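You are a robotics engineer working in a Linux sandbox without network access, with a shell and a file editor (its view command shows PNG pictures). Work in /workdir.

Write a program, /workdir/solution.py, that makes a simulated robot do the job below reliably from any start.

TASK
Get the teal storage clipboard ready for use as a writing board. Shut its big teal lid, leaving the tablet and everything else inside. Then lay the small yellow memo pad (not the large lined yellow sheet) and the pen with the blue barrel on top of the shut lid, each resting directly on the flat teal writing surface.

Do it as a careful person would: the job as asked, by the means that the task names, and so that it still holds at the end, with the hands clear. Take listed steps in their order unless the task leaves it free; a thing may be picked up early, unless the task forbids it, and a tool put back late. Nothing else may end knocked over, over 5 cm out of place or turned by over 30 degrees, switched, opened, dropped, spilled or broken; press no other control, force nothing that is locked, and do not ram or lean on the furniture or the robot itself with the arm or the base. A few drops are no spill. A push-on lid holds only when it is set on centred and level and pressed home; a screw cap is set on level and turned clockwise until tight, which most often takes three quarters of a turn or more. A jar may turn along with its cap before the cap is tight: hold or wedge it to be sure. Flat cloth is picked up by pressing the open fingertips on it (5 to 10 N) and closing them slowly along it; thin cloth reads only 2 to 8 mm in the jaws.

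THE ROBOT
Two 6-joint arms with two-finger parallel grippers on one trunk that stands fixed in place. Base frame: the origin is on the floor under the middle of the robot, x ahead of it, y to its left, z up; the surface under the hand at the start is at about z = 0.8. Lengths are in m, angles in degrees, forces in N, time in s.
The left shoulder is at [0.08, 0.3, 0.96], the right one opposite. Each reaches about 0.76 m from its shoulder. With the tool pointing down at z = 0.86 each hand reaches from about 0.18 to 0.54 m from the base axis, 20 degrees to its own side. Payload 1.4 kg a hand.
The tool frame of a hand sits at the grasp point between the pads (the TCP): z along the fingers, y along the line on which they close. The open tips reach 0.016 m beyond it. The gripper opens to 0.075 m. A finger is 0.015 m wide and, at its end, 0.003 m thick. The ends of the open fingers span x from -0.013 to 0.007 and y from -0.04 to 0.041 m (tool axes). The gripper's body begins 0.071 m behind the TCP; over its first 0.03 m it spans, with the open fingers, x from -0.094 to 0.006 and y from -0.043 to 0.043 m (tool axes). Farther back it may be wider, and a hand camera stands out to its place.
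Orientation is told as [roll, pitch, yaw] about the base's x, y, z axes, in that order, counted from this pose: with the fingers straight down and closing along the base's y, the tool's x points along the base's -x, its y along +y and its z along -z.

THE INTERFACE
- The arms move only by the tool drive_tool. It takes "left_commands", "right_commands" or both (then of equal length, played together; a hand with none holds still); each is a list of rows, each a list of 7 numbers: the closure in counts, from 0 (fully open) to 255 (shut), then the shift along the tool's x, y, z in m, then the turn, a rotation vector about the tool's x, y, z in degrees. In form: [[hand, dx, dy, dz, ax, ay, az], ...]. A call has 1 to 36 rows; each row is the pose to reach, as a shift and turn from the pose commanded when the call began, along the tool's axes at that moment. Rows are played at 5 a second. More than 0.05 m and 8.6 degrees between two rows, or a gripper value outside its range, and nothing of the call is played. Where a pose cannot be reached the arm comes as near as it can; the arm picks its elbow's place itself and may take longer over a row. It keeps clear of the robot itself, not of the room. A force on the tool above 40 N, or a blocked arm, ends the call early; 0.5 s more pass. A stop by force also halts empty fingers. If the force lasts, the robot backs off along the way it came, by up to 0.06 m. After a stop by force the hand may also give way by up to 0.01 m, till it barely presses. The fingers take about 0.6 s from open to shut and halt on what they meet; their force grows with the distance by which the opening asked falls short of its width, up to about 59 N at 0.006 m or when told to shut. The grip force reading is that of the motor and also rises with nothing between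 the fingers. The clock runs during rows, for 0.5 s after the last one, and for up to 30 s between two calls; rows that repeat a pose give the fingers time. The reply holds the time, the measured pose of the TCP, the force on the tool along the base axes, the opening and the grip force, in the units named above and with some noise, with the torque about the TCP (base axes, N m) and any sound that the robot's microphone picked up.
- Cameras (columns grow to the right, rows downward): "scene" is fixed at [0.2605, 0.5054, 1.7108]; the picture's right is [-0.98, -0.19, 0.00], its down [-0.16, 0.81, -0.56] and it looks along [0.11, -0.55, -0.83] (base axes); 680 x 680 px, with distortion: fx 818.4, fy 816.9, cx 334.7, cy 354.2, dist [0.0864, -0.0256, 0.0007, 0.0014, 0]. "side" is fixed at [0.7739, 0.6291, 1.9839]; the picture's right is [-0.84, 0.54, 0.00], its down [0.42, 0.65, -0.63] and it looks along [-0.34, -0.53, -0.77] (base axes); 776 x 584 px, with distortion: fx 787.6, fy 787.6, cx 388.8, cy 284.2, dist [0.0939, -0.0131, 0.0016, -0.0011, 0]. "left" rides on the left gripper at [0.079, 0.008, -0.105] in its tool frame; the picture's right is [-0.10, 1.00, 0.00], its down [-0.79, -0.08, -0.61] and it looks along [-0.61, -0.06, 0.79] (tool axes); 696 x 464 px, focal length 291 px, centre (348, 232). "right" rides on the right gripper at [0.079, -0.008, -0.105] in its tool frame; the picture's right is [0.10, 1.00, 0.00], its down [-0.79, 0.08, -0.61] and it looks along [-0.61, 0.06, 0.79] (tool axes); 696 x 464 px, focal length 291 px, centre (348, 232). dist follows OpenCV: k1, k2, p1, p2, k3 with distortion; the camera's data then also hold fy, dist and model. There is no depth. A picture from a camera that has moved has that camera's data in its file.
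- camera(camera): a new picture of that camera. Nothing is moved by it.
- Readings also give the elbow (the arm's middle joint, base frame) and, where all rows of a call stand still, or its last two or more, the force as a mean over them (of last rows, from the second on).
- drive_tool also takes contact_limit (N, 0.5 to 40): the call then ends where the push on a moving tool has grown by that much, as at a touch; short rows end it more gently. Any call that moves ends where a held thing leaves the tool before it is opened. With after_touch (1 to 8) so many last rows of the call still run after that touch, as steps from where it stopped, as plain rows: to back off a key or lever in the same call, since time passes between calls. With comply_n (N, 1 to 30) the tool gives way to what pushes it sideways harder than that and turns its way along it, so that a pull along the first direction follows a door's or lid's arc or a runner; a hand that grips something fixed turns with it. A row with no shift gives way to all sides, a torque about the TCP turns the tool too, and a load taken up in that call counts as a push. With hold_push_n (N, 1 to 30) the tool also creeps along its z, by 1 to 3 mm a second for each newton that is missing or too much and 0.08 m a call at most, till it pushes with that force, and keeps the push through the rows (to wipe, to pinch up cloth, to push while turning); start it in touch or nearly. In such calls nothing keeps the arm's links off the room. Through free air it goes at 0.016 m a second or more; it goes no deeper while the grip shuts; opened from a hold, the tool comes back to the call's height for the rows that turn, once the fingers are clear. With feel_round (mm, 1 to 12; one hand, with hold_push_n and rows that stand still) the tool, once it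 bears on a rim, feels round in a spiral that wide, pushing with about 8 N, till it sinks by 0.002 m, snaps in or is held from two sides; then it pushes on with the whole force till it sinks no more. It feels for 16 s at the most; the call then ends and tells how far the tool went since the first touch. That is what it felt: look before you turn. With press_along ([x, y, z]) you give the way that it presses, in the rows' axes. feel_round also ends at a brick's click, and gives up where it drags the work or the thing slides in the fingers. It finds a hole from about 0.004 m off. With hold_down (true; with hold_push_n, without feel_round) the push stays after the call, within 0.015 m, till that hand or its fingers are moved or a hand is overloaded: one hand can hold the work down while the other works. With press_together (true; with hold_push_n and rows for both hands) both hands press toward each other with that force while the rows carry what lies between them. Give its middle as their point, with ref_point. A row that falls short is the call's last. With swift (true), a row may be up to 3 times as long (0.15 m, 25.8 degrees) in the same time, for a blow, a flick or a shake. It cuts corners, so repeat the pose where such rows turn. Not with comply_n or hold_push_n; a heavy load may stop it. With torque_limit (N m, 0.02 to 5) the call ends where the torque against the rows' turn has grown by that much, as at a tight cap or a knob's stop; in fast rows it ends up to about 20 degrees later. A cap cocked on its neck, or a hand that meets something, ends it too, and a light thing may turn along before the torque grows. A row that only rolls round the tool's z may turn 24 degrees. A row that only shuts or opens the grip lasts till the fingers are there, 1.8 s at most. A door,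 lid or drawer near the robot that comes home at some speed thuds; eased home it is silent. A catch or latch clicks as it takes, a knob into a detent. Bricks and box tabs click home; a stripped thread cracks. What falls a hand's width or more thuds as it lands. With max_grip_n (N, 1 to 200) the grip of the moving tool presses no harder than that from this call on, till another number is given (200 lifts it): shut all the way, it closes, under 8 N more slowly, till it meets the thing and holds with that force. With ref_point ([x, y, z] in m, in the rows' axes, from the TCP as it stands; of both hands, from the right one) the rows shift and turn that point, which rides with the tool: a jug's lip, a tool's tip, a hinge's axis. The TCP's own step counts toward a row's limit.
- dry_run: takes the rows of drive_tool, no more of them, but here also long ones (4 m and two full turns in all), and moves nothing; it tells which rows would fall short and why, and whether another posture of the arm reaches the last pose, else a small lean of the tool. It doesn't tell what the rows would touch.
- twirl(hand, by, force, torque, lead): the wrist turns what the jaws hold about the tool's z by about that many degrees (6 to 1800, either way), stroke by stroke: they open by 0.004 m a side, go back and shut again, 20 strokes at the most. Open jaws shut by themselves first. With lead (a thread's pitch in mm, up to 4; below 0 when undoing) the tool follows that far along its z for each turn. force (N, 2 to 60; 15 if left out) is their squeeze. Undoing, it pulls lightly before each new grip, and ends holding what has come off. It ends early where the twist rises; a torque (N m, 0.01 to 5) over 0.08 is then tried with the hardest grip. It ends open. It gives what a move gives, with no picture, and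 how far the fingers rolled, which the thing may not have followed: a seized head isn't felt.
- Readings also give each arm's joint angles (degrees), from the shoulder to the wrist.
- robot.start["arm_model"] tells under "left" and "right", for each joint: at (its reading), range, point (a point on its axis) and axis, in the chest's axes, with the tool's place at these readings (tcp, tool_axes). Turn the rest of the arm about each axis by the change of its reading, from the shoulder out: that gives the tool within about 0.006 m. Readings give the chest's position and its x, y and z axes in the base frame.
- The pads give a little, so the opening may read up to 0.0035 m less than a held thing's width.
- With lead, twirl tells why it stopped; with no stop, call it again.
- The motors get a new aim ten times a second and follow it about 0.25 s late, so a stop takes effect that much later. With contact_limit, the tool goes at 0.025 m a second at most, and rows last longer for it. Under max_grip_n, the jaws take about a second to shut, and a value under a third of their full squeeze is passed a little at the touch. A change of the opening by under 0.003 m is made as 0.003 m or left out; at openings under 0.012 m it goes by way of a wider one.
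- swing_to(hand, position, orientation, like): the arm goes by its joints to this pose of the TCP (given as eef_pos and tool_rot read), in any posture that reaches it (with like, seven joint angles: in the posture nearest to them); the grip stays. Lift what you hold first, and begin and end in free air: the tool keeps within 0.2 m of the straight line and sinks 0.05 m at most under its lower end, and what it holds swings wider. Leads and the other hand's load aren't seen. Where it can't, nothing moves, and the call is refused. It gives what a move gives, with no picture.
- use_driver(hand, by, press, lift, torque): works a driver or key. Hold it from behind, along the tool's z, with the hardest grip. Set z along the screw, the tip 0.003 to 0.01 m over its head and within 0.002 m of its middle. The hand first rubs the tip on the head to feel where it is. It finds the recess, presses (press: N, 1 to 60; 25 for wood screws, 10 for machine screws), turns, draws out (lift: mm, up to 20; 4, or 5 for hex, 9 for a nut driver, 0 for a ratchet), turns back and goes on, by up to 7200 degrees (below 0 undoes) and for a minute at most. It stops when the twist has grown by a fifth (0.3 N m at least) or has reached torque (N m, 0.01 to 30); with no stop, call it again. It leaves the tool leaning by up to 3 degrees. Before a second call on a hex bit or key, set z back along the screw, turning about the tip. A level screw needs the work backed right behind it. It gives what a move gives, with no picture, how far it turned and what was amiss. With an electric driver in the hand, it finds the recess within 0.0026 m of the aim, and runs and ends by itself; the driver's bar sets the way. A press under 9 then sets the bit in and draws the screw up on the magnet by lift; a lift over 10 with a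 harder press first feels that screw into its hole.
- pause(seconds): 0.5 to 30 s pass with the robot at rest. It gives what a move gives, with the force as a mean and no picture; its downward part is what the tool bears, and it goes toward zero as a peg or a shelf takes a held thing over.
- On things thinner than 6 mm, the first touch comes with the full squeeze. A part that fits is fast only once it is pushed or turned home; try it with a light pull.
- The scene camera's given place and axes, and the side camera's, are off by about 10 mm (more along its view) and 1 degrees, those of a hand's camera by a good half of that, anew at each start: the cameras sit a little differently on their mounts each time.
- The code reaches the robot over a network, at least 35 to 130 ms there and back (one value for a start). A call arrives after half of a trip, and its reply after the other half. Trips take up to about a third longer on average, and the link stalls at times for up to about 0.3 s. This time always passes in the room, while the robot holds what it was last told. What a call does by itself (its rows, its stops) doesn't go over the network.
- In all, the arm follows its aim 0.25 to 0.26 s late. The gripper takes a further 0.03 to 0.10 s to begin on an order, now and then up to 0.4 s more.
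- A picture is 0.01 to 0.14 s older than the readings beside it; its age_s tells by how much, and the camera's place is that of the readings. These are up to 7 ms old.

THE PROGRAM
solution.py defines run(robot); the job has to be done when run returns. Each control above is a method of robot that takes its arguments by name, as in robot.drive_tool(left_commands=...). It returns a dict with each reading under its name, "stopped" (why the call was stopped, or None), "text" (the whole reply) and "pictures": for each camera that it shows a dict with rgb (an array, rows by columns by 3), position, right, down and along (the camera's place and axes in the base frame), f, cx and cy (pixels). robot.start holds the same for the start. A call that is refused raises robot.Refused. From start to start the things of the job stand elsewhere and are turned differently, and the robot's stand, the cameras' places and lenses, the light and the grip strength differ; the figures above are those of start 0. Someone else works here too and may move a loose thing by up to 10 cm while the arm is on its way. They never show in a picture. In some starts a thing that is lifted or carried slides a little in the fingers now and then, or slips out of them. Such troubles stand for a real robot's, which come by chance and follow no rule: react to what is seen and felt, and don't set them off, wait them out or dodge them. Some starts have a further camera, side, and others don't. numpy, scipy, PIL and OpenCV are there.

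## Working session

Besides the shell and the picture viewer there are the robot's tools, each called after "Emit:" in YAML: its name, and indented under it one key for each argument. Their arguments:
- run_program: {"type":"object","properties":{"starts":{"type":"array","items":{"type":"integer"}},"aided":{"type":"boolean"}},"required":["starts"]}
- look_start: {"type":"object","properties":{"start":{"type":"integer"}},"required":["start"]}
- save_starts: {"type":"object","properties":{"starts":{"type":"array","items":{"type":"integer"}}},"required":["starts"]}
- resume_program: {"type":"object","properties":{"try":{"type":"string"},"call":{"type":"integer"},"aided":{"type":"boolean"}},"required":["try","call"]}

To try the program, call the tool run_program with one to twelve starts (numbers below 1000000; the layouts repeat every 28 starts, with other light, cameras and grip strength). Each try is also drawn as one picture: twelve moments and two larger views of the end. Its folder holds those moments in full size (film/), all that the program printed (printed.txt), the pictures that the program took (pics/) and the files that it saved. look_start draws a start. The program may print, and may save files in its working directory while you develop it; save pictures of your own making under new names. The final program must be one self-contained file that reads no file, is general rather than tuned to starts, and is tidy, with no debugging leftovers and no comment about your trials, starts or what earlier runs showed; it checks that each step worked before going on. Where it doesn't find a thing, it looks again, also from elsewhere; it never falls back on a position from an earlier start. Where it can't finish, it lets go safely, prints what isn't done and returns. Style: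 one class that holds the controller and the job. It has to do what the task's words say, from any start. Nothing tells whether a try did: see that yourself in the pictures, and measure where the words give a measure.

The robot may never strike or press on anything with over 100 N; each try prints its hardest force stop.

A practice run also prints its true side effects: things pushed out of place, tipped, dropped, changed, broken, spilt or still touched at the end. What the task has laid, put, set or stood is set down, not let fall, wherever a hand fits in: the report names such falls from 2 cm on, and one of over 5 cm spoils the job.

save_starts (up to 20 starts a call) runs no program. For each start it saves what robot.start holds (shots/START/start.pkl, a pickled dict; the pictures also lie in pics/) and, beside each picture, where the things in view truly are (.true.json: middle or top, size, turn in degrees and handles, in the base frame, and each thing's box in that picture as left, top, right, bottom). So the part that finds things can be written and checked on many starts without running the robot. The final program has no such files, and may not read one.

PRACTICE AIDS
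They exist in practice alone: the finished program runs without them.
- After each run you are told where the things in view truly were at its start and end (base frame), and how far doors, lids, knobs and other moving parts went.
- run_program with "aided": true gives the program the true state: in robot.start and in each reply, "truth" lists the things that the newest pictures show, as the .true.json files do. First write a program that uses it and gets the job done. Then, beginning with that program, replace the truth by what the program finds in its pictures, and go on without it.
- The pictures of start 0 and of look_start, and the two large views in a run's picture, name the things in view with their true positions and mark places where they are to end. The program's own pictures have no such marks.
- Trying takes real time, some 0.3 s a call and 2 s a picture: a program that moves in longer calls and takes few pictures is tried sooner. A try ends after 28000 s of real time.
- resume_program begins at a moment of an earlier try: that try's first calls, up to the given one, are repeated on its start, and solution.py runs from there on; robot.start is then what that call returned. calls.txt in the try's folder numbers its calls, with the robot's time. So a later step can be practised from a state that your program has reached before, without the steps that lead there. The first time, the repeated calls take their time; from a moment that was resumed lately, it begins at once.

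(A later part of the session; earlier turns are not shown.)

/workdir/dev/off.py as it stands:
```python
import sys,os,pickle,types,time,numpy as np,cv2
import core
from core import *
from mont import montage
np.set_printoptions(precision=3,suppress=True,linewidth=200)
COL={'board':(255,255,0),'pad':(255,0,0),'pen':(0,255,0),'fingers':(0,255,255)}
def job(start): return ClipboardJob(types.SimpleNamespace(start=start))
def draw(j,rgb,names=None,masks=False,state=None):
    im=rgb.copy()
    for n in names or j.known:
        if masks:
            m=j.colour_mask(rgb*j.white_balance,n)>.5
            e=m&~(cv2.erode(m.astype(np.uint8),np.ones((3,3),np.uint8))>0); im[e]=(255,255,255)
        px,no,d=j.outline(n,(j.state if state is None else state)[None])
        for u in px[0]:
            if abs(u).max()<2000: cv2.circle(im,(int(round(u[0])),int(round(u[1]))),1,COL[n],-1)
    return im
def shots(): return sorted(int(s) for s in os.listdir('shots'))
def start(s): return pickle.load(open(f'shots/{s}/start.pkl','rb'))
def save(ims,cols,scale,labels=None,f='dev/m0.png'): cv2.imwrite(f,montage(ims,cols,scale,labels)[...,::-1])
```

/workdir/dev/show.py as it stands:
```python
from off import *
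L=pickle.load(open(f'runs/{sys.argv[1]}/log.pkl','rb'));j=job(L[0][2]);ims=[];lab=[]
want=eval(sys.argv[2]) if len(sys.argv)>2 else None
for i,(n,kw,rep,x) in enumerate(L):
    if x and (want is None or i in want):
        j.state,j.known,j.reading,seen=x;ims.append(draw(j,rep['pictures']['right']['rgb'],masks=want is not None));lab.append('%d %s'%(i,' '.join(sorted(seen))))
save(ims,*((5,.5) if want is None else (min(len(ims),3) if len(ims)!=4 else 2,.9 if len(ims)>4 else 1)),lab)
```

Emit:
run_program:
  starts: [4,5,9]

```text
start 4: the program ran to its end; ended at 67 s after 38 calls; force stops 0; side effects: none; picture: runs/009_start4/film.png
truly, at the start (base frame, m): teal clipboard lid middle [0.449, 0.182, 0.941], turned to 91.0 degrees (shut 0.0, open 110.0); memo pad middle [0.314, -0.199, 0.804], turned -79.0 degrees; teal clipboard writing board top [0.435, 0.184, 0.941], turned 89.0 degrees; blue ballpoint pen middle [0.627, -0.264, 0.805], turned -51.0 degrees; visit form middle [0.445, -0.442, 0.8], its own corners [[0.309, -0.329, 0.8], [0.302, -0.545, 0.801], [0.581, -0.555, 0.8], [0.588, -0.339, 0.8]], 100% lying open; teal clipboard clip middle [0.571, 0.185, 0.941], turned to -0.0 degrees (shut 0.0, open 50.0); blue pen button middle [0.583, -0.21, 0.805], slid to -0.0 (shut 0.0, open 0.005); teal clipboard latch middle [0.425, 0.171, 1.063], turned to -0.0 degrees (shut 0.0, open 30.0); black pen button middle [0.269, 0.109, 0.808], slid to -0.0 (shut 0.0, open 0.005); teal storage clipboard middle [0.421, 0.048, 0.814], turned -91.0 degrees; tablet middle [0.47, 0.048, 0.81], turned -90.0 degrees; tablet volume-down key middle [0.507, -0.044, 0.812], slid to -0.0 (shut 0.0, open 0.001); teal clipboard pen flap middle [0.258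, 0.05, 0.825], turned to -0.0 degrees (shut 0.0, open 91.0); black ballpoint pen middle [0.27, 0.039, 0.808], turned -90.0 degrees; tablet volume-up key middle [0.529, -0.044, 0.812], slid to -0.0 (shut 0.0, open 0.001); memo pad middle [0.313, -0.009, 0.807], turned -91.0 degrees
truly, at the end (base frame, m): teal clipboard lid middle [0.446, 0.047, 0.826], turned to -0.0 degrees (shut 0.0, open 110.0); memo pad middle [0.314, -0.199, 0.804], turned -79.0 degrees; teal clipboard writing board top [0.433, 0.047, 0.828], turned -91.0 degrees; blue ballpoint pen middle [0.627, -0.264, 0.805], turned -51.0 degrees; lab request pad middle [0.425, 0.615, 0.805], turned -84.0 degrees; black pen button middle [0.269, 0.109, 0.808], slid to -0.0 (shut 0.0, open 0.005); teal clipboard latch middle [0.421, -0.074, 0.812], turned to -0.0 degrees (shut 0.0, open 30.0); teal storage clipboard middle [0.422, 0.048, 0.814], turned -91.0 degrees; teal clipboard pen flap middle [0.258, 0.051, 0.825], turned to -0.0 degrees (shut 0.0, open 91.0); blue pen button middle [0.583, -0.21, 0.805], slid to -0.0 (shut 0.0, open 0.005); black ballpoint pen middle [0.27, 0.04, 0.808], turned -90.0 degrees; pen pot middle [0.715, 0.52, 0.849], turned -90.0 degrees; tablet middle [0.47, 0.048, 0.81], turned -90.0 degrees; visit form middle [0.445, -0.442, 0.8], its own corners [[0.309, -0.329, 0.8], [0.302, -0.545, 0.801], [0.581, -0.555, 0.8], [0.588, -0.339, 0.8]], 100% lying open; memo pad middle [0.313, -0.009, 0.807], turned -91.0 degrees; left top drawer middle [0.494, 0.652, 0.653], slid to 0.0 (shut 0.0, open 0.42)
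truly, parts that move: teal clipboard lid turns from 0 (shut) to 110 (open) degrees: 91 at the start, -0 to 91 on the way, -0 at the end; teal clipboard clip turns from 0 (shut) to 50 (open) degrees: -0 at the start, -0 to -0 on the way, -0 at the end; blue pen button slides from 0 (shut) to 5 (open) mm: -0 at the start, -0 to -0 on the way, -0 at the end; teal clipboard latch turns from 0 (shut) to 30 (open) degrees: -0 at the start, -0 to 9.6 on the way, -0 at the end; black pen button slides from 0 (shut) to 5 (open) mm: -0 at the start, -0 to -0 on the way, -0 at the end; tablet volume-down key slides from 0 (shut) to 1 (open) mm: -0 at the start, -0 to -0 on the way, -0 at the end; teal clipboard pen flap turns from 0 (shut) to 91 (open) degrees: -0 at the start, -0 to -0 on the way, -0 at the end; tablet volume-up key slides from 0 (shut) to 1 (open) mm: -0 at the start, -0 to -0 on the way, -0 at the end
{'pad': None, 'pen': {'board'}} True

start 5: the program ran to its end; ended at 74 s after 41 calls; force stops 0; side effects: none; picture: runs/009_start5/film.png
truly, at the start (base frame, m): teal clipboard lid middle [0.449, 0.182, 0.941], turned to 91.0 degrees (shut 0.0, open 110.0); memo pad middle [0.319, -0.161, 0.804], turned -132.0 degrees; teal clipboard writing board top [0.435, 0.184, 0.941], turned 89.0 degrees; blue ballpoint pen middle [0.428, -0.162, 0.805], turned 59.0 degrees; blue pen button middle [0.393, -0.222, 0.805], slid to -0.0 (shut 0.0, open 0.005); visit form middle [0.445, -0.442, 0.8], its own corners [[0.309, -0.329, 0.8], [0.302, -0.545, 0.801], [0.581, -0.555, 0.8], [0.588, -0.339, 0.8]], 100% lying open; teal clipboard clip middle [0.571, 0.185, 0.941], turned to -0.0 degrees (shut 0.0, open 50.0); teal clipboard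 latch middle [0.425, 0.171, 1.063], turned to -0.0 degrees (shut 0.0, open 30.0); teal storage clipboard middle [0.421, 0.048, 0.814], turned -91.0 degrees; tablet middle [0.47, 0.048, 0.81], turned -90.0 degrees; tablet volume-down key middle [0.507, -0.044, 0.812], slid to -0.0 (shut 0.0, open 0.001); teal clipboard pen flap middle [0.258, 0.05, 0.825], turned to -0.0 degrees (shut 0.0, open 91.0); tablet volume-up key middle [0.529, -0.044, 0.812], slid to -0.0 (shut 0.0, open 0.001); black ballpoint pen middle [0.27, 0.039, 0.808], turned -90.0 degrees; memo pad middle [0.313, -0.009, 0.807], turned -91.0 degrees; tablet power key middle [0.567, -0.044, 0.812], slid to -0.0 (shut 0.0, open 0.001)
truly, at the end (base frame, m): teal clipboard lid middle [0.446, 0.047, 0.826], turned to -0.0 degrees (shut 0.0, open 110.0); memo pad middle [0.319, -0.161, 0.804], turned -132.0 degrees; teal clipboard writing board top [0.433, 0.047, 0.828], turned -91.0 degrees; blue ballpoint pen middle [0.428, -0.162, 0.805], turned 59.0 degrees; lab request pad middle [0.425, 0.615, 0.805], turned -84.0 degrees; blue pen button middle [0.393, -0.222, 0.805], slid to -0.0 (shut 0.0, open 0.005); teal clipboard latch middle [0.421, -0.074, 0.812], turned to -0.0 degrees (shut 0.0, open 30.0); teal clipboard pen flap middle [0.258, 0.051, 0.825], turned to -0.0 degrees (shut 0.0, open 91.0); teal storage clipboard middle [0.422, 0.048, 0.814], turned -91.0 degrees; black ballpoint pen middle [0.27, 0.04, 0.808], turned -90.0 degrees; tablet middle [0.47, 0.048, 0.81], turned -90.0 degrees; visit form middle [0.445, -0.442, 0.8], its own corners [[0.309, -0.329, 0.8], [0.302, -0.545, 0.801], [0.581, -0.555, 0.8], [0.588, -0.339, 0.8]], 100% lying open; pen pot middle [0.715, 0.52, 0.849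], turned -90.0 degrees; memo pad middle [0.313, -0.009, 0.807], turned -91.0 degrees; left top drawer middle [0.494, 0.652, 0.653], slid to 0.0 (shut 0.0, open 0.42); touch stylus middle [0.251, 0.029, 0.807], turned 88.0 degrees
truly, parts that move: teal clipboard lid turns from 0 (shut) to 110 (open) degrees: 91 at the start, -0 to 91 on the way, -0 at the end; blue pen button slides from 0 (shut) to 5 (open) mm: -0 at the start, -0 to -0 on the way, -0 at the end; teal clipboard clip turns from 0 (shut) to 50 (open) degrees: -0 at the start, -0 to -0 on the way, -0 at the end; teal clipboard latch turns from 0 (shut) to 30 (open) degrees: -0 at the start, -0 to 7.7 on the way, -0 at the end; tablet volume-down key slides from 0 (shut) to 1 (open) mm: -0 at the start, -0 to -0 on the way, -0 at the end; teal clipboard pen flap turns from 0 (shut) to 91 (open) degrees: -0 at the start, -0 to -0 on the way, -0 at the end; tablet volume-up key slides from 0 (shut) to 1 (open) mm: -0 at the start, -0 to -0 on the way, -0 at the end; tablet power key slides from 0 (shut) to 1 (open) mm: -0 at the start, -0 to -0 on the way, -0 at the end
{'pad': None, 'pen': {'board'}} True

start 9: the program ran to its end; ended at 70 s after 38 calls; force stops 0; side effects: none; picture: runs/009_start9/film.png
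truly, at the start (base frame, m): teal clipboard lid middle [0.399, 0.132, 0.941], turned to 91.0 degrees (shut 0.0, open 110.0); memo pad middle [0.434, -0.267, 0.804], turned -74.0 degrees; teal clipboard writing board top [0.385, 0.134, 0.941], turned 89.0 degrees; blue ballpoint pen middle [0.618, -0.349, 0.805], turned -85.0 degrees; visit form middle [0.395, -0.492, 0.8], its own corners [[0.259, -0.379, 0.8], [0.252, -0.595, 0.801], [0.531, -0.605, 0.8], [0.538, -0.389, 0.8]], 100% lying open; teal clipboard clip middle [0.521, 0.135, 0.941], turned to -0.0 degrees (shut 0.0, open 50.0); tablet volume-down key middle [0.457, -0.094, 0.812], slid to -0.0 (shut 0.0, open 0.001); blue pen button middle [0.612, -0.279, 0.805], slid to -0.0 (shut 0.0, open 0.005); tablet volume-up key middle [0.479, -0.094, 0.812], slid to -0.0 (shut 0.0, open 0.001); tablet power key middle [0.517, -0.094, 0.812], slid to -0.0 (shut 0.0, open 0.001); teal clipboard latch middle [0.375, 0.121, 1.063], turned to -0.0 degrees (shut 0.0, open 30.0); lab request pad middle [0.375, 0.565, 0.805], turned -84.0 degrees; memo pad middle [0.263, -0.059, 0.807], turned -91.0 degrees; tablet middle [0.42, -0.002, 0.81], turned -90.0 degrees; teal storage clipboard middle [0.371, -0.002, 0.814], turned -91.0 degrees; pen pot middle [0.665, 0.47, 0.849], turned -90.0 degrees
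truly, at the end (base frame, m): teal clipboard lid middle [0.393, -0.013, 0.826], turned to -0.0 degrees (shut 0.0, open 110.0); memo pad middle [0.434, -0.267, 0.804], turned -74.0 degrees; teal clipboard writing board top [0.379, -0.013, 0.828], turned -89.0 degrees; blue ballpoint pen middle [0.618, -0.349, 0.805], turned -85.0 degrees; lab request pad middle [0.375, 0.565, 0.805], turned -84.0 degrees; tablet middle [0.417, -0.011, 0.81], turned -88.0 degrees; teal clipboard clip middle [0.515, -0.011, 0.831], turned to -0.0 degrees (shut 0.0, open 50.0); teal storage clipboard middle [0.368, -0.014, 0.814], turned -89.0 degrees; teal clipboard latch middle [0.372, -0.136, 0.812], turned to -0.0 degrees (shut 0.0, open 30.0); memo pad middle [0.261, -0.074, 0.807], turned -89.0 degrees; teal clipboard pen flap middle [0.204, -0.017, 0.825], turned to -0.0 degrees (shut 0.0, open 91.0); black ballpoint pen middle [0.217, -0.027, 0.808], turned -88.0 degrees; pen pot middle [0.665, 0.47, 0.849], turned -90.0 degrees; black pen button middle [0.214, 0.042, 0.808], slid to -0.0 (shut 0.0, open 0.005); touch stylus middle [0.199, -0.039, 0.807], turned 90.0 degrees; rubber stamp middle [0.58, 0.635, 0.839], turned -82.0 degrees
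truly, parts that move: teal clipboard lid turns from 0 (shut) to 110 (open) degrees: 91 at the start, -0 to 91 on the way, -0 at the end; teal clipboard clip turns from 0 (shut) to 50 (open) degrees: -0 at the start, -0 to -0 on the way, -0 at the end; tablet volume-down key slides from 0 (shut) to 1 (open) mm: -0 at the start, -0 to -0 on the way, -0 at the end; blue pen button slides from 0 (shut) to 5 (open) mm: -0 at the start, -0 to -0 on the way, -0 at the end; tablet volume-up key slides from 0 (shut) to 1 (open) mm: -0 at the start, -0 to -0 on the way, -0 at the end; tablet power key slides from 0 (shut) to 1 (open) mm: -0 at the start, -0 to -0 on the way, -0 at the end; teal clipboard latch turns from 0 (shut) to 30 (open) degrees: -0 at the start, -0 to 8.7 on the way, -0 at the end; teal clipboard pen flap turns from 0 (shut) to 91 (open) degrees: -0 at the start, -0 to -0 on the way, -0 at the end
{'pad': None, 'pen': {'board'}} True
```

```bash
cd /workdir && for s in $(ls -d runs/009_*); do echo == $s; sed -n '/^press_latch/,/-> press_latch/p' $s/out.txt | cut -c1-170 | head -40; grep -h "look board" $s/out.txt | sed 's/pad.*|/|/; s/pen.*|/|/' | cut -c1-100; done
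```

```text
== runs/009_start4
press_latch ()
  #15 d 12 <[ 0.415 -0.055  0.909] [ 1. -1. 35.]> low 0.8929 F [0.7, -0.1, 0.2] gap 0.0  
  #16 d 4 <[ 0.415 -0.056  0.877] [ 0. -1. 35.]> low 0.8611 F [-2.7, -1.7, 0.8] gap 0.0  
  #17 d 8 <[ 0.415 -0.055  0.85 ] [ 0. -1. 35.]> low 0.8340 F [0.3, 0.5, 1.4] gap 0.0  
  #18 d 3 <[ 0.415 -0.055  0.848] [ 0. -1. 35.]> low 0.8322 F [1.7, 1.0, 4.7] gap 0.0  
  #19 d 3 <[ 0.415 -0.055  0.846] [ 0. -1. 35.]> low 0.8297 F [3.0, 3.4, 7.6] gap 0.0  ['heard: click']
  #20 d 3 <[ 0.415 -0.055  0.843] [ 0. -1. 35.]> low 0.8270 F [3.0, 1.5, 8.7] gap 0.0  
  #21 d 3 <[ 0.415 -0.054  0.843] [ 0. -1. 35.]> low 0.8269 F [5.1, 4.4, 12.9] gap 0.0  
  #22 d 3 <[ 0.415 -0.055  0.842] [ 0. -2. 35.]> low 0.8258 F [3.8, 3.3, 16.7] gap 0.0  
  #23 d 3 <[ 0.415 -0.055  0.841] [ 0. -2. 35.]> low 0.8254 F [2.0, 1.2, 17.8] gap 0.0  
  #24 d 3 <[ 0.415 -0.054  0.841] [ 0. -2. 35.]> low 0.8249 F [3.7, 2.8, 21.1] gap 0.0  
  #25 d 3 <[ 0.415 -0.054  0.84 ] [ 0. -2. 35.]> low 0.8243 F [1.6, 0.4, 24.1] gap 0.0  
  #26 d 3 <[ 0.415 -0.054  0.839] [ 0. -2. 35.]> low 0.8234 F [0.0, 0.4, 26.5] gap 0.0  
  #27 d 3 <[ 0.414 -0.055  0.838] [ 0. -2. 35.]> low 0.8220 F [0.3, 1.0, 28.0] gap 0.0  
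  #28 d 3 <[ 0.414 -0.055  0.837] [ 0. -2. 35.]> low 0.8208 F [-1.0, -1.2, 32.0] gap 0.0  
  #29 d 14 <[ 0.413 -0.057  0.9  ] [ 0.  0. 35.]> low 0.8847 F [-3.2, -2.8, -1.1] gap 0.0  
  #30 d 4 <[ 0.413 -0.057  0.874] [ 0.  0. 35.]> low 0.8580 F [4.4, 2.0, 0.7] gap 0.0  
  #31 d 8 <[ 0.415 -0.055  0.851] [ 0. -1. 35.]> low 0.8350 F [-0.6, 0.2, 2.7] gap 0.0  
  #32 d 3 <[ 0.415 -0.054  0.844] [ 0. -1. 35.]> low 0.8285 F [3.2, 1.3, 3.9] gap 0.0  
  #33 d 3 <[ 0.415 -0.055  0.843] [ 0. -1. 35.]> low 0.8275 F [5.1, 3.4, 8.4] gap 0.0  
  #34 d 3 <[ 0.415 -0.054  0.843] [ 0. -1. 35.]> low 0.8274 F [5.6, 4.8, 11.2] gap 0.0  
  #35 d 3 <[ 0.415 -0.055  0.842] [ 0. -1. 35.]> low 0.8262 F [5.6, 3.1, 13.3] gap 0.0  
  #36 d 9 <[ 0.413 -0.057  0.902] [ 0.  0. 35.]> low 0.8863 F [-5.1, -3.9, -1.4] gap 0.0  
-> press_latch None 0.2s
  #4 look board [0.412, 0.055, 0.8, 0.0, -0.0, -2.1, 89.6] | bo 0.37/0.97
  #6 look board [0.414, 0.043, 0.8, 0.0, -0.0, 0.4, 91.6] | bo 0.55/0.98
  #8 look board [0.415, 0.044, 0.8, 0.1, 0.1, -0.3, 91.0] | bo 0.47/0.96
  #12 look board [0.413, 0.044, 0.8, 0.1, 0.2, -0.9, 0.7] | bo 0.42/0.98 pa 0.39/0.98
  #14 look board [0.413, 0.044, 0.8, 0.2, 0.3, -0.7, 0.7] | bo 0.54/0.98
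    #38 look board [0.413, 0.044, 0.8, 0.2, 0.3, -0.7, -0.0] | bo 0.55/0.97
== runs/009_start5
press_latch ()
  #18 d 11 <[ 0.417 -0.054  0.906] [ 1. -5. 35.]> low 0.8900 F [-8.7, -5.4, -2.0] gap 0.0  
  #19 d 4 <[ 0.418 -0.052  0.88 ] [ 1. -6. 35.]> low 0.8635 F [0.3, -1.2, 2.1] gap 0.0  
  #20 d 8 <[ 0.418 -0.051  0.852] [ 0. -6. 35.]> low 0.8360 F [6.3, 3.5, 3.3] gap 0.0  
  #21 d 3 <[ 0.418 -0.053  0.85 ] [ 0. -6. 35.]> low 0.8335 F [2.5, 1.5, 4.3] gap 0.0  
  #22 d 3 <[ 0.418 -0.052  0.847] [ 0. -6. 35.]> low 0.8308 F [1.7, 1.2, 8.2] gap 0.0  ['heard: click']
  #23 d 3 <[ 0.418 -0.052  0.846] [ 0. -6. 35.]> low 0.8302 F [1.9, 2.2, 9.8] gap 0.0  
  #24 d 3 <[ 0.418 -0.052  0.846] [ 0. -6. 35.]> low 0.8302 F [0.0, 0.7, 12.8] gap 0.0  
  #25 d 3 <[ 0.418 -0.053  0.846] [ 0. -6. 35.]> low 0.8298 F [1.8, 2.3, 16.6] gap 0.0  
  #26 d 3 <[ 0.418 -0.052  0.845] [ 0. -7. 35.]> low 0.8291 F [0.2, 0.2, 19.1] gap 0.0  
  #27 d 3 <[ 0.418 -0.052  0.846] [ 0. -7. 35.]> low 0.8296 F [0.0, 0.8, 21.8] gap 0.0  
  #28 d 3 <[ 0.419 -0.052  0.845] [ 0. -7. 35.]> low 0.8291 F [-2.4, -2.1, 24.7] gap 0.0  
  #29 d 3 <[ 0.418 -0.053  0.845] [ 0. -7. 35.]> low 0.8287 F [-3.0, -1.7, 28.0] gap 0.0  
  #30 d 3 <[ 0.418 -0.052  0.844] [ 0. -7. 35.]> low 0.8279 F [-3.4, -3.4, 29.8] gap 0.0  
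  #31 d 3 <[ 0.417 -0.053  0.84 ] [ 0. -6. 35.]> low 0.8242 F [-5.5, -3.5, 30.6] gap 0.0  
  #32 d 14 <[ 0.414 -0.056  0.895] [ 0. -4. 35.]> low 0.8794 F [0.2, 0.5, -1.8] gap 0.0  
  #33 d 4 <[ 0.418 -0.053  0.88 ] [ 0. -6. 35.]> low 0.8638 F [-0.4, -0.3, 1.0] gap 0.0  
  #34 d 8 <[ 0.418 -0.052  0.85 ] [ 0. -6. 35.]> low 0.8340 F [0.7, -0.2, 1.6] gap 0.0  
  #35 d 3 <[ 0.419 -0.052  0.847] [ 0. -6. 35.]> low 0.8312 F [4.1, 3.2, 5.8] gap 0.0  
  #36 d 3 <[ 0.419 -0.053  0.847] [ 0. -6. 35.]> low 0.8307 F [6.4, 4.4, 9.1] gap 0.0  
  #37 d 3 <[ 0.419 -0.053  0.846] [ 0. -6. 35.]> low 0.8302 F [4.9, 2.9, 10.9] gap 0.0  
  #38 d 3 <[ 0.419 -0.053  0.846] [ 0. -7. 35.]> low 0.8301 F [2.6, 1.3, 13.4] gap 0.0  
  #39 d 9 <[ 0.415 -0.056  0.896] [ 0. -4. 35.]> low 0.8798 F [0.2, 0.3, -1.5] gap 0.0  
-> press_latch None 0.2s
  #7 look board [0.412, 0.046, 0.8, 0.0, 0.0, 1.4, 91.8] | bo 0.53/0.96
  #9 look board [0.412, 0.043, 0.8, 0.1, 0.1, 0.0, 91.2] | bo 0.38/0.85
  #11 look board [0.414, 0.042, 0.8, 0.0, 0.1, -0.2, 91.4] | bo 0.47/0.96 pa 0.25/0.77
  #15 look board [0.417, 0.048, 0.8, 0.2, 0.1, -0.8, 0.7] | bo 0.39/0.98 pa 0.67/0.93 pe 1.00/0.92
  #17 look board [0.417, 0.047, 0.8, 0.2, 0.1, -0.8, 0.7] | bo 0.54/0.98
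    #41 look board [0.417, 0.047, 0.8, 0.3, 0.1, -0.8, -0.0] | bo 0.55/0.97
== runs/009_start9
press_latch ()
  #15 d 10 <[ 0.396 -0.109  0.906] [ 0. -0. 30.]> low 0.8902 F [-4.8, -3.8, -1.9] gap 0.0  
  #16 d 4 <[ 0.399 -0.106  0.88 ] [ 0. -1. 30.]> low 0.8643 F [2.8, 1.3, 2.3] gap 0.0  
  #17 d 8 <[ 0.399 -0.106  0.85 ] [ 0. -1. 30.]> low 0.8338 F [-0.4, -0.8, 1.9] gap 0.0  
  #18 d 3 <[ 0.399 -0.106  0.847] [ 0. -1. 30.]> low 0.8306 F [-0.1, -0.5, 3.6] gap 0.0  
  #19 d 3 <[ 0.4   -0.106  0.845] [ 0. -1. 30.]> low 0.8288 F [1.8, 2.0, 6.8] gap 0.0  ['heard: click']
  #20 d 3 <[ 0.4   -0.106  0.841] [ 0. -1. 30.]> low 0.8255 F [2.6, 1.0, 10.3] gap 0.0  
  #21 d 3 <[ 0.4   -0.106  0.841] [ 0. -1. 30.]> low 0.8254 F [2.9, 2.0, 12.7] gap 0.0  
  #22 d 3 <[ 0.4   -0.106  0.84 ] [ 0. -1. 30.]> low 0.8243 F [2.8, 1.9, 15.1] gap 0.0  
  #23 d 3 <[ 0.4   -0.106  0.84 ] [ 0. -1. 30.]> low 0.8243 F [3.5, 1.1, 20.2] gap 0.0  
  #24 d 3 <[ 0.4   -0.106  0.84 ] [ 0. -2. 30.]> low 0.8237 F [2.7, 1.4, 22.6] gap 0.0  
  #25 d 3 <[ 0.4   -0.106  0.839] [ 0. -2. 30.]> low 0.8231 F [0.8, -0.6, 24.5] gap 0.0  
  #26 d 3 <[ 0.399 -0.106  0.837] [ 0. -2. 30.]> low 0.8216 F [0.1, 0.3, 28.1] gap 0.0  
  #27 d 3 <[ 0.398 -0.106  0.836] [ 0. -1. 30.]> low 0.8206 F [-0.9, -2.1, 29.8] gap 0.0  
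  #28 d 3 <[ 0.397 -0.107  0.833] [ 0. -1. 30.]> low 0.8168 F [0.1, -0.4, 32.4] gap 0.0  
  #29 d 14 <[ 0.395 -0.11   0.897] [ 0.  1. 30.]> low 0.8815 F [-0.1, 0.5, -1.6] gap 0.0  
  #30 d 4 <[ 0.398 -0.108  0.877] [ 0. -0. 30.]> low 0.8611 F [1.0, -0.1, 0.2] gap 0.0  
  #31 d 8 <[ 0.399 -0.107  0.85 ] [ 0. -1. 30.]> low 0.8339 F [-0.1, 0.0, 1.4] gap 0.0  
  #32 d 3 <[ 0.398 -0.107  0.842] [ 0. -1. 30.]> low 0.8266 F [0.3, 0.0, 3.5] gap 0.0  
  #33 d 3 <[ 0.398 -0.107  0.842] [ 0. -1. 30.]> low 0.8258 F [2.1, 0.7, 6.1] gap 0.0  
  #34 d 3 <[ 0.398 -0.107  0.842] [ 0. -1. 30.]> low 0.8258 F [3.2, 2.0, 10.2] gap 0.0  
  #35 d 3 <[ 0.398 -0.107  0.841] [ 0. -1. 30.]> low 0.8253 F [5.7, 2.6, 13.4] gap 0.0  
  #36 d 9 <[ 0.394 -0.109  0.896] [ 0.  1. 30.]> low 0.8800 F [0.1, -0.9, -0.9] gap 0.0  
-> press_latch None 0.2s
  #4 look board [0.403, 0.011, 0.8, 0.0, -0.0, -1.3, 97.3] | bo 0.46/0.80 pa 1.00/0.82
  #6 look board [0.391, -0.011, 0.8, 0.0, -0.2, 2.9, 92.9] | bo 0.54/0.74 pa 1.00/0.00
  #12 look board [0.389, -0.008, 0.801, 0.3, -0.2, 4.1, 2.3] | bo 0.43/0.90 pa 1.00/0.76
  #14 look board [0.388, -0.008, 0.801, 0.3, -0.3, 4.2, 2.3] | bo 0.50/0.93 pa 1.00/0.48
    #38 look board [0.378, -0.006, 0.8, 0.3, -0.2, 3.6, -0.0] | bo 0.43/0.80 pa 0.33/0.65
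```

```bash
cd /workdir && head -30 runs/009_start9/out.txt | cut -c1-230; grep look runs/008_start9/out.txt | head -4| cut -c1-230;  head -14 runs/009_start5/out.txt | cut -c1-200; python3 dev/show.py 009_start9 '[0,4,6,8,12,14]'
```

```text
#0 look pad [0.443, -0.264, 0.805, 0.0, -0.0, 107.9] | bo 0.21/0.96 fi 0.44/0.76 pa 0.89/0.98
#1 d 0 <[ 0.398 -0.299  0.883] [ 0. -4.  1.]> low 0.8667 F [-0.1, 0.0, 0.6] gap 0.0751  
find (board)
  #3 d 14 <[ 0.344 -0.072  1.152] [ 44.  21. -34.]> low 1.1127 F [3.9, -0.3, 0.4] gap 0.0751  
  #4 look board [0.403, 0.011, 0.8, 0.0, -0.0, -1.3, 97.3] pad [1.261, 1.683, 0.805, 0.0, 0.0, 41.1] | bo 0.46/0.80 pa 1.00/0.82
-> find {'pad', 'board'} 0.6s
find (board)
  #5 d 16 <[ 0.327 -0.253  1.093] [  2. -45.  48.]> low 1.0769 F [1.6, -0.3, 2.7] gap 0.0751  
  #6 look board [0.391, -0.011, 0.8, 0.0, -0.2, 2.9, 92.9] | bo 0.54/0.74 pa 1.00/0.00
-> find {'board'} 0.8s
ease_lid_down ()
  #7 d 11 <[0.304 0.006 1.127] [ 47. -17. -15.]> low 1.0878 F [-1.2, -2.5, -1.9] gap 0.0751  
  #8 look | bo 0.49/0.69 pa 1.00/0.33
  #9 d 25 <[0.303 0.034 1.009] [ 47. -16. -15.]> low 0.9703 F [2.8, 5.6, -0.7] gap 0.0751  
  #10 d 24 <[ 0.314 -0.176  0.875] [ 58. -13. -18.]> low 0.8333 F [-1.7, 2.2, -1.6] gap 0.0751  
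  #11 d 6 <[ 0.312 -0.175  0.931] [ 58. -13. -18.]> low 0.8895 F [0.3, 0.9, -2.5] gap 0.0751  
  #12 look board [0.389, -0.008, 0.801, 0.3, -0.2, 4.1, 2.3] pad [1.256, 1.665, 0.804, -0.0, -0.0, 220.9] | bo 0.43/0.90 pa 1.00/0.76
-> ease_lid_down None 0.6s
find (board)
  #13 d 14 <[ 0.351 -0.233  1.066] [-22. -40.  76.]> low 1.0403 F [0.0, -0.6, -2.8] gap 0.0751  
  #14 look board [0.388, -0.008, 0.801, 0.3, -0.3, 4.2, 2.3] | bo 0.50/0.93 pa 1.00/0.48
-> find {'board'} 0.7s
press_latch ()
  #15 d 10 <[ 0.396 -0.109  0.906] [ 0. -0. 30.]> low 0.8902 F [-4.8, -3.8, -1.9] gap 0.0  
  #16 d 4 <[ 0.399 -0.106  0.88 ] [ 0. -1. 30.]> low 0.8643 F [2.8, 1.3, 2.3] gap 0.0  
  #17 d 8 <[ 0.399 -0.106  0.85 ] [ 0. -1. 30.]> low 0.8338 F [-0.4, -0.8, 1.9] gap 0.0  
  #18 d 3 <[ 0.399 -0.106  0.847] [ 0. -1. 30.]> low 0.8306 F [-0.1, -0.5, 3.6] gap 0.0  
  #19 d 3 <[ 0.4   -0.106  0.845] [ 0. -1. 30.]> low 0.8288 F [1.8, 2.0, 6.8] gap 0.0  ['heard: click']
  #20 d 3 <[ 0.4   -0.106  0.841] [ 0. -1. 30.]> low 0.8255 F [2.6, 1.0, 10.3] gap 0.0  
  #21 d 3 <[ 0.4   -0.106  0.841] [ 0. -1. 30.]> low 0.8254 F [2.9, 2.0, 12.7] gap 0.0  
#0 look pad [0.443, -0.264, 0.805, 0.0, -0.0, 107.9] | bo 0.21/0.96 fi 0.44/0.76 pa 0.89/0.98
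  #4 look board [0.391, 0.009, 0.8, 0.0, -0.0, -2.1, 95.5] | bo 0.54/0.85
  #6 look board [0.38, 0.001, 0.8, 0.0, -0.1, -2.1, 92.5] | bo 0.49/0.85 pa 1.00/0.43
  #8 look board [0.372, 0.003, 0.8, 0.1, -0.1, -0.3, 92.4] | bo 0.54/0.94 pa 1.00/0.38
#0 look pad [0.318, -0.153, 0.804, -0.0, 0.0, 230.0] pen [0.427, -0.16, 0.805, -0.0, 0.0, 60.3] | bo 0.22/0.93 fi 0.43/0.98 pa 0.70/0.98 pe 1.00/0.98
#1 d 0 <[ 0.395 -0.3    0.888] [ 1. -2.  1.]> low 0.8710 F [0.0, 0.9, -0.3] gap 0.075  
find (board)
  #3 d 14 <[ 0.339 -0.133  1.146] [-22. -40.  91.]> low 1.1199 F [-0.6, -0.5, -3.4] gap 0.075  
  #4 look | bo 0.37/0.98 pa 0.42/0.65
  #6 d 7 <[ 0.302 -0.028  1.102] [  0. -30.  50.]> low 1.0865 F [-2.7, -4.5, -6.9] gap 0.075  
  #7 look board [0.412, 0.046, 0.8, 0.0, 0.0, 1.4, 91.8] | bo 0.53/0.96
-> find {'board'} 1.3s
find (board)
  #8 d 12 <[ 0.392 -0.014  1.166] [-43. -11. 129.]> low 1.1280 F [-0.1, 0.1, -0.5] gap 0.075  
  #9 look board [0.412, 0.043, 0.8, 0.1, 0.1, 0.0, 91.2] | bo 0.38/0.85
-> find {'board'} 0.6s
ease_lid_down ()
  #10 d 21 <[0.33  0.058 1.126] [ 47. -17. -18.]> low 1.0869 F [2.5, 1.4, 2.8] gap 0.075  
```

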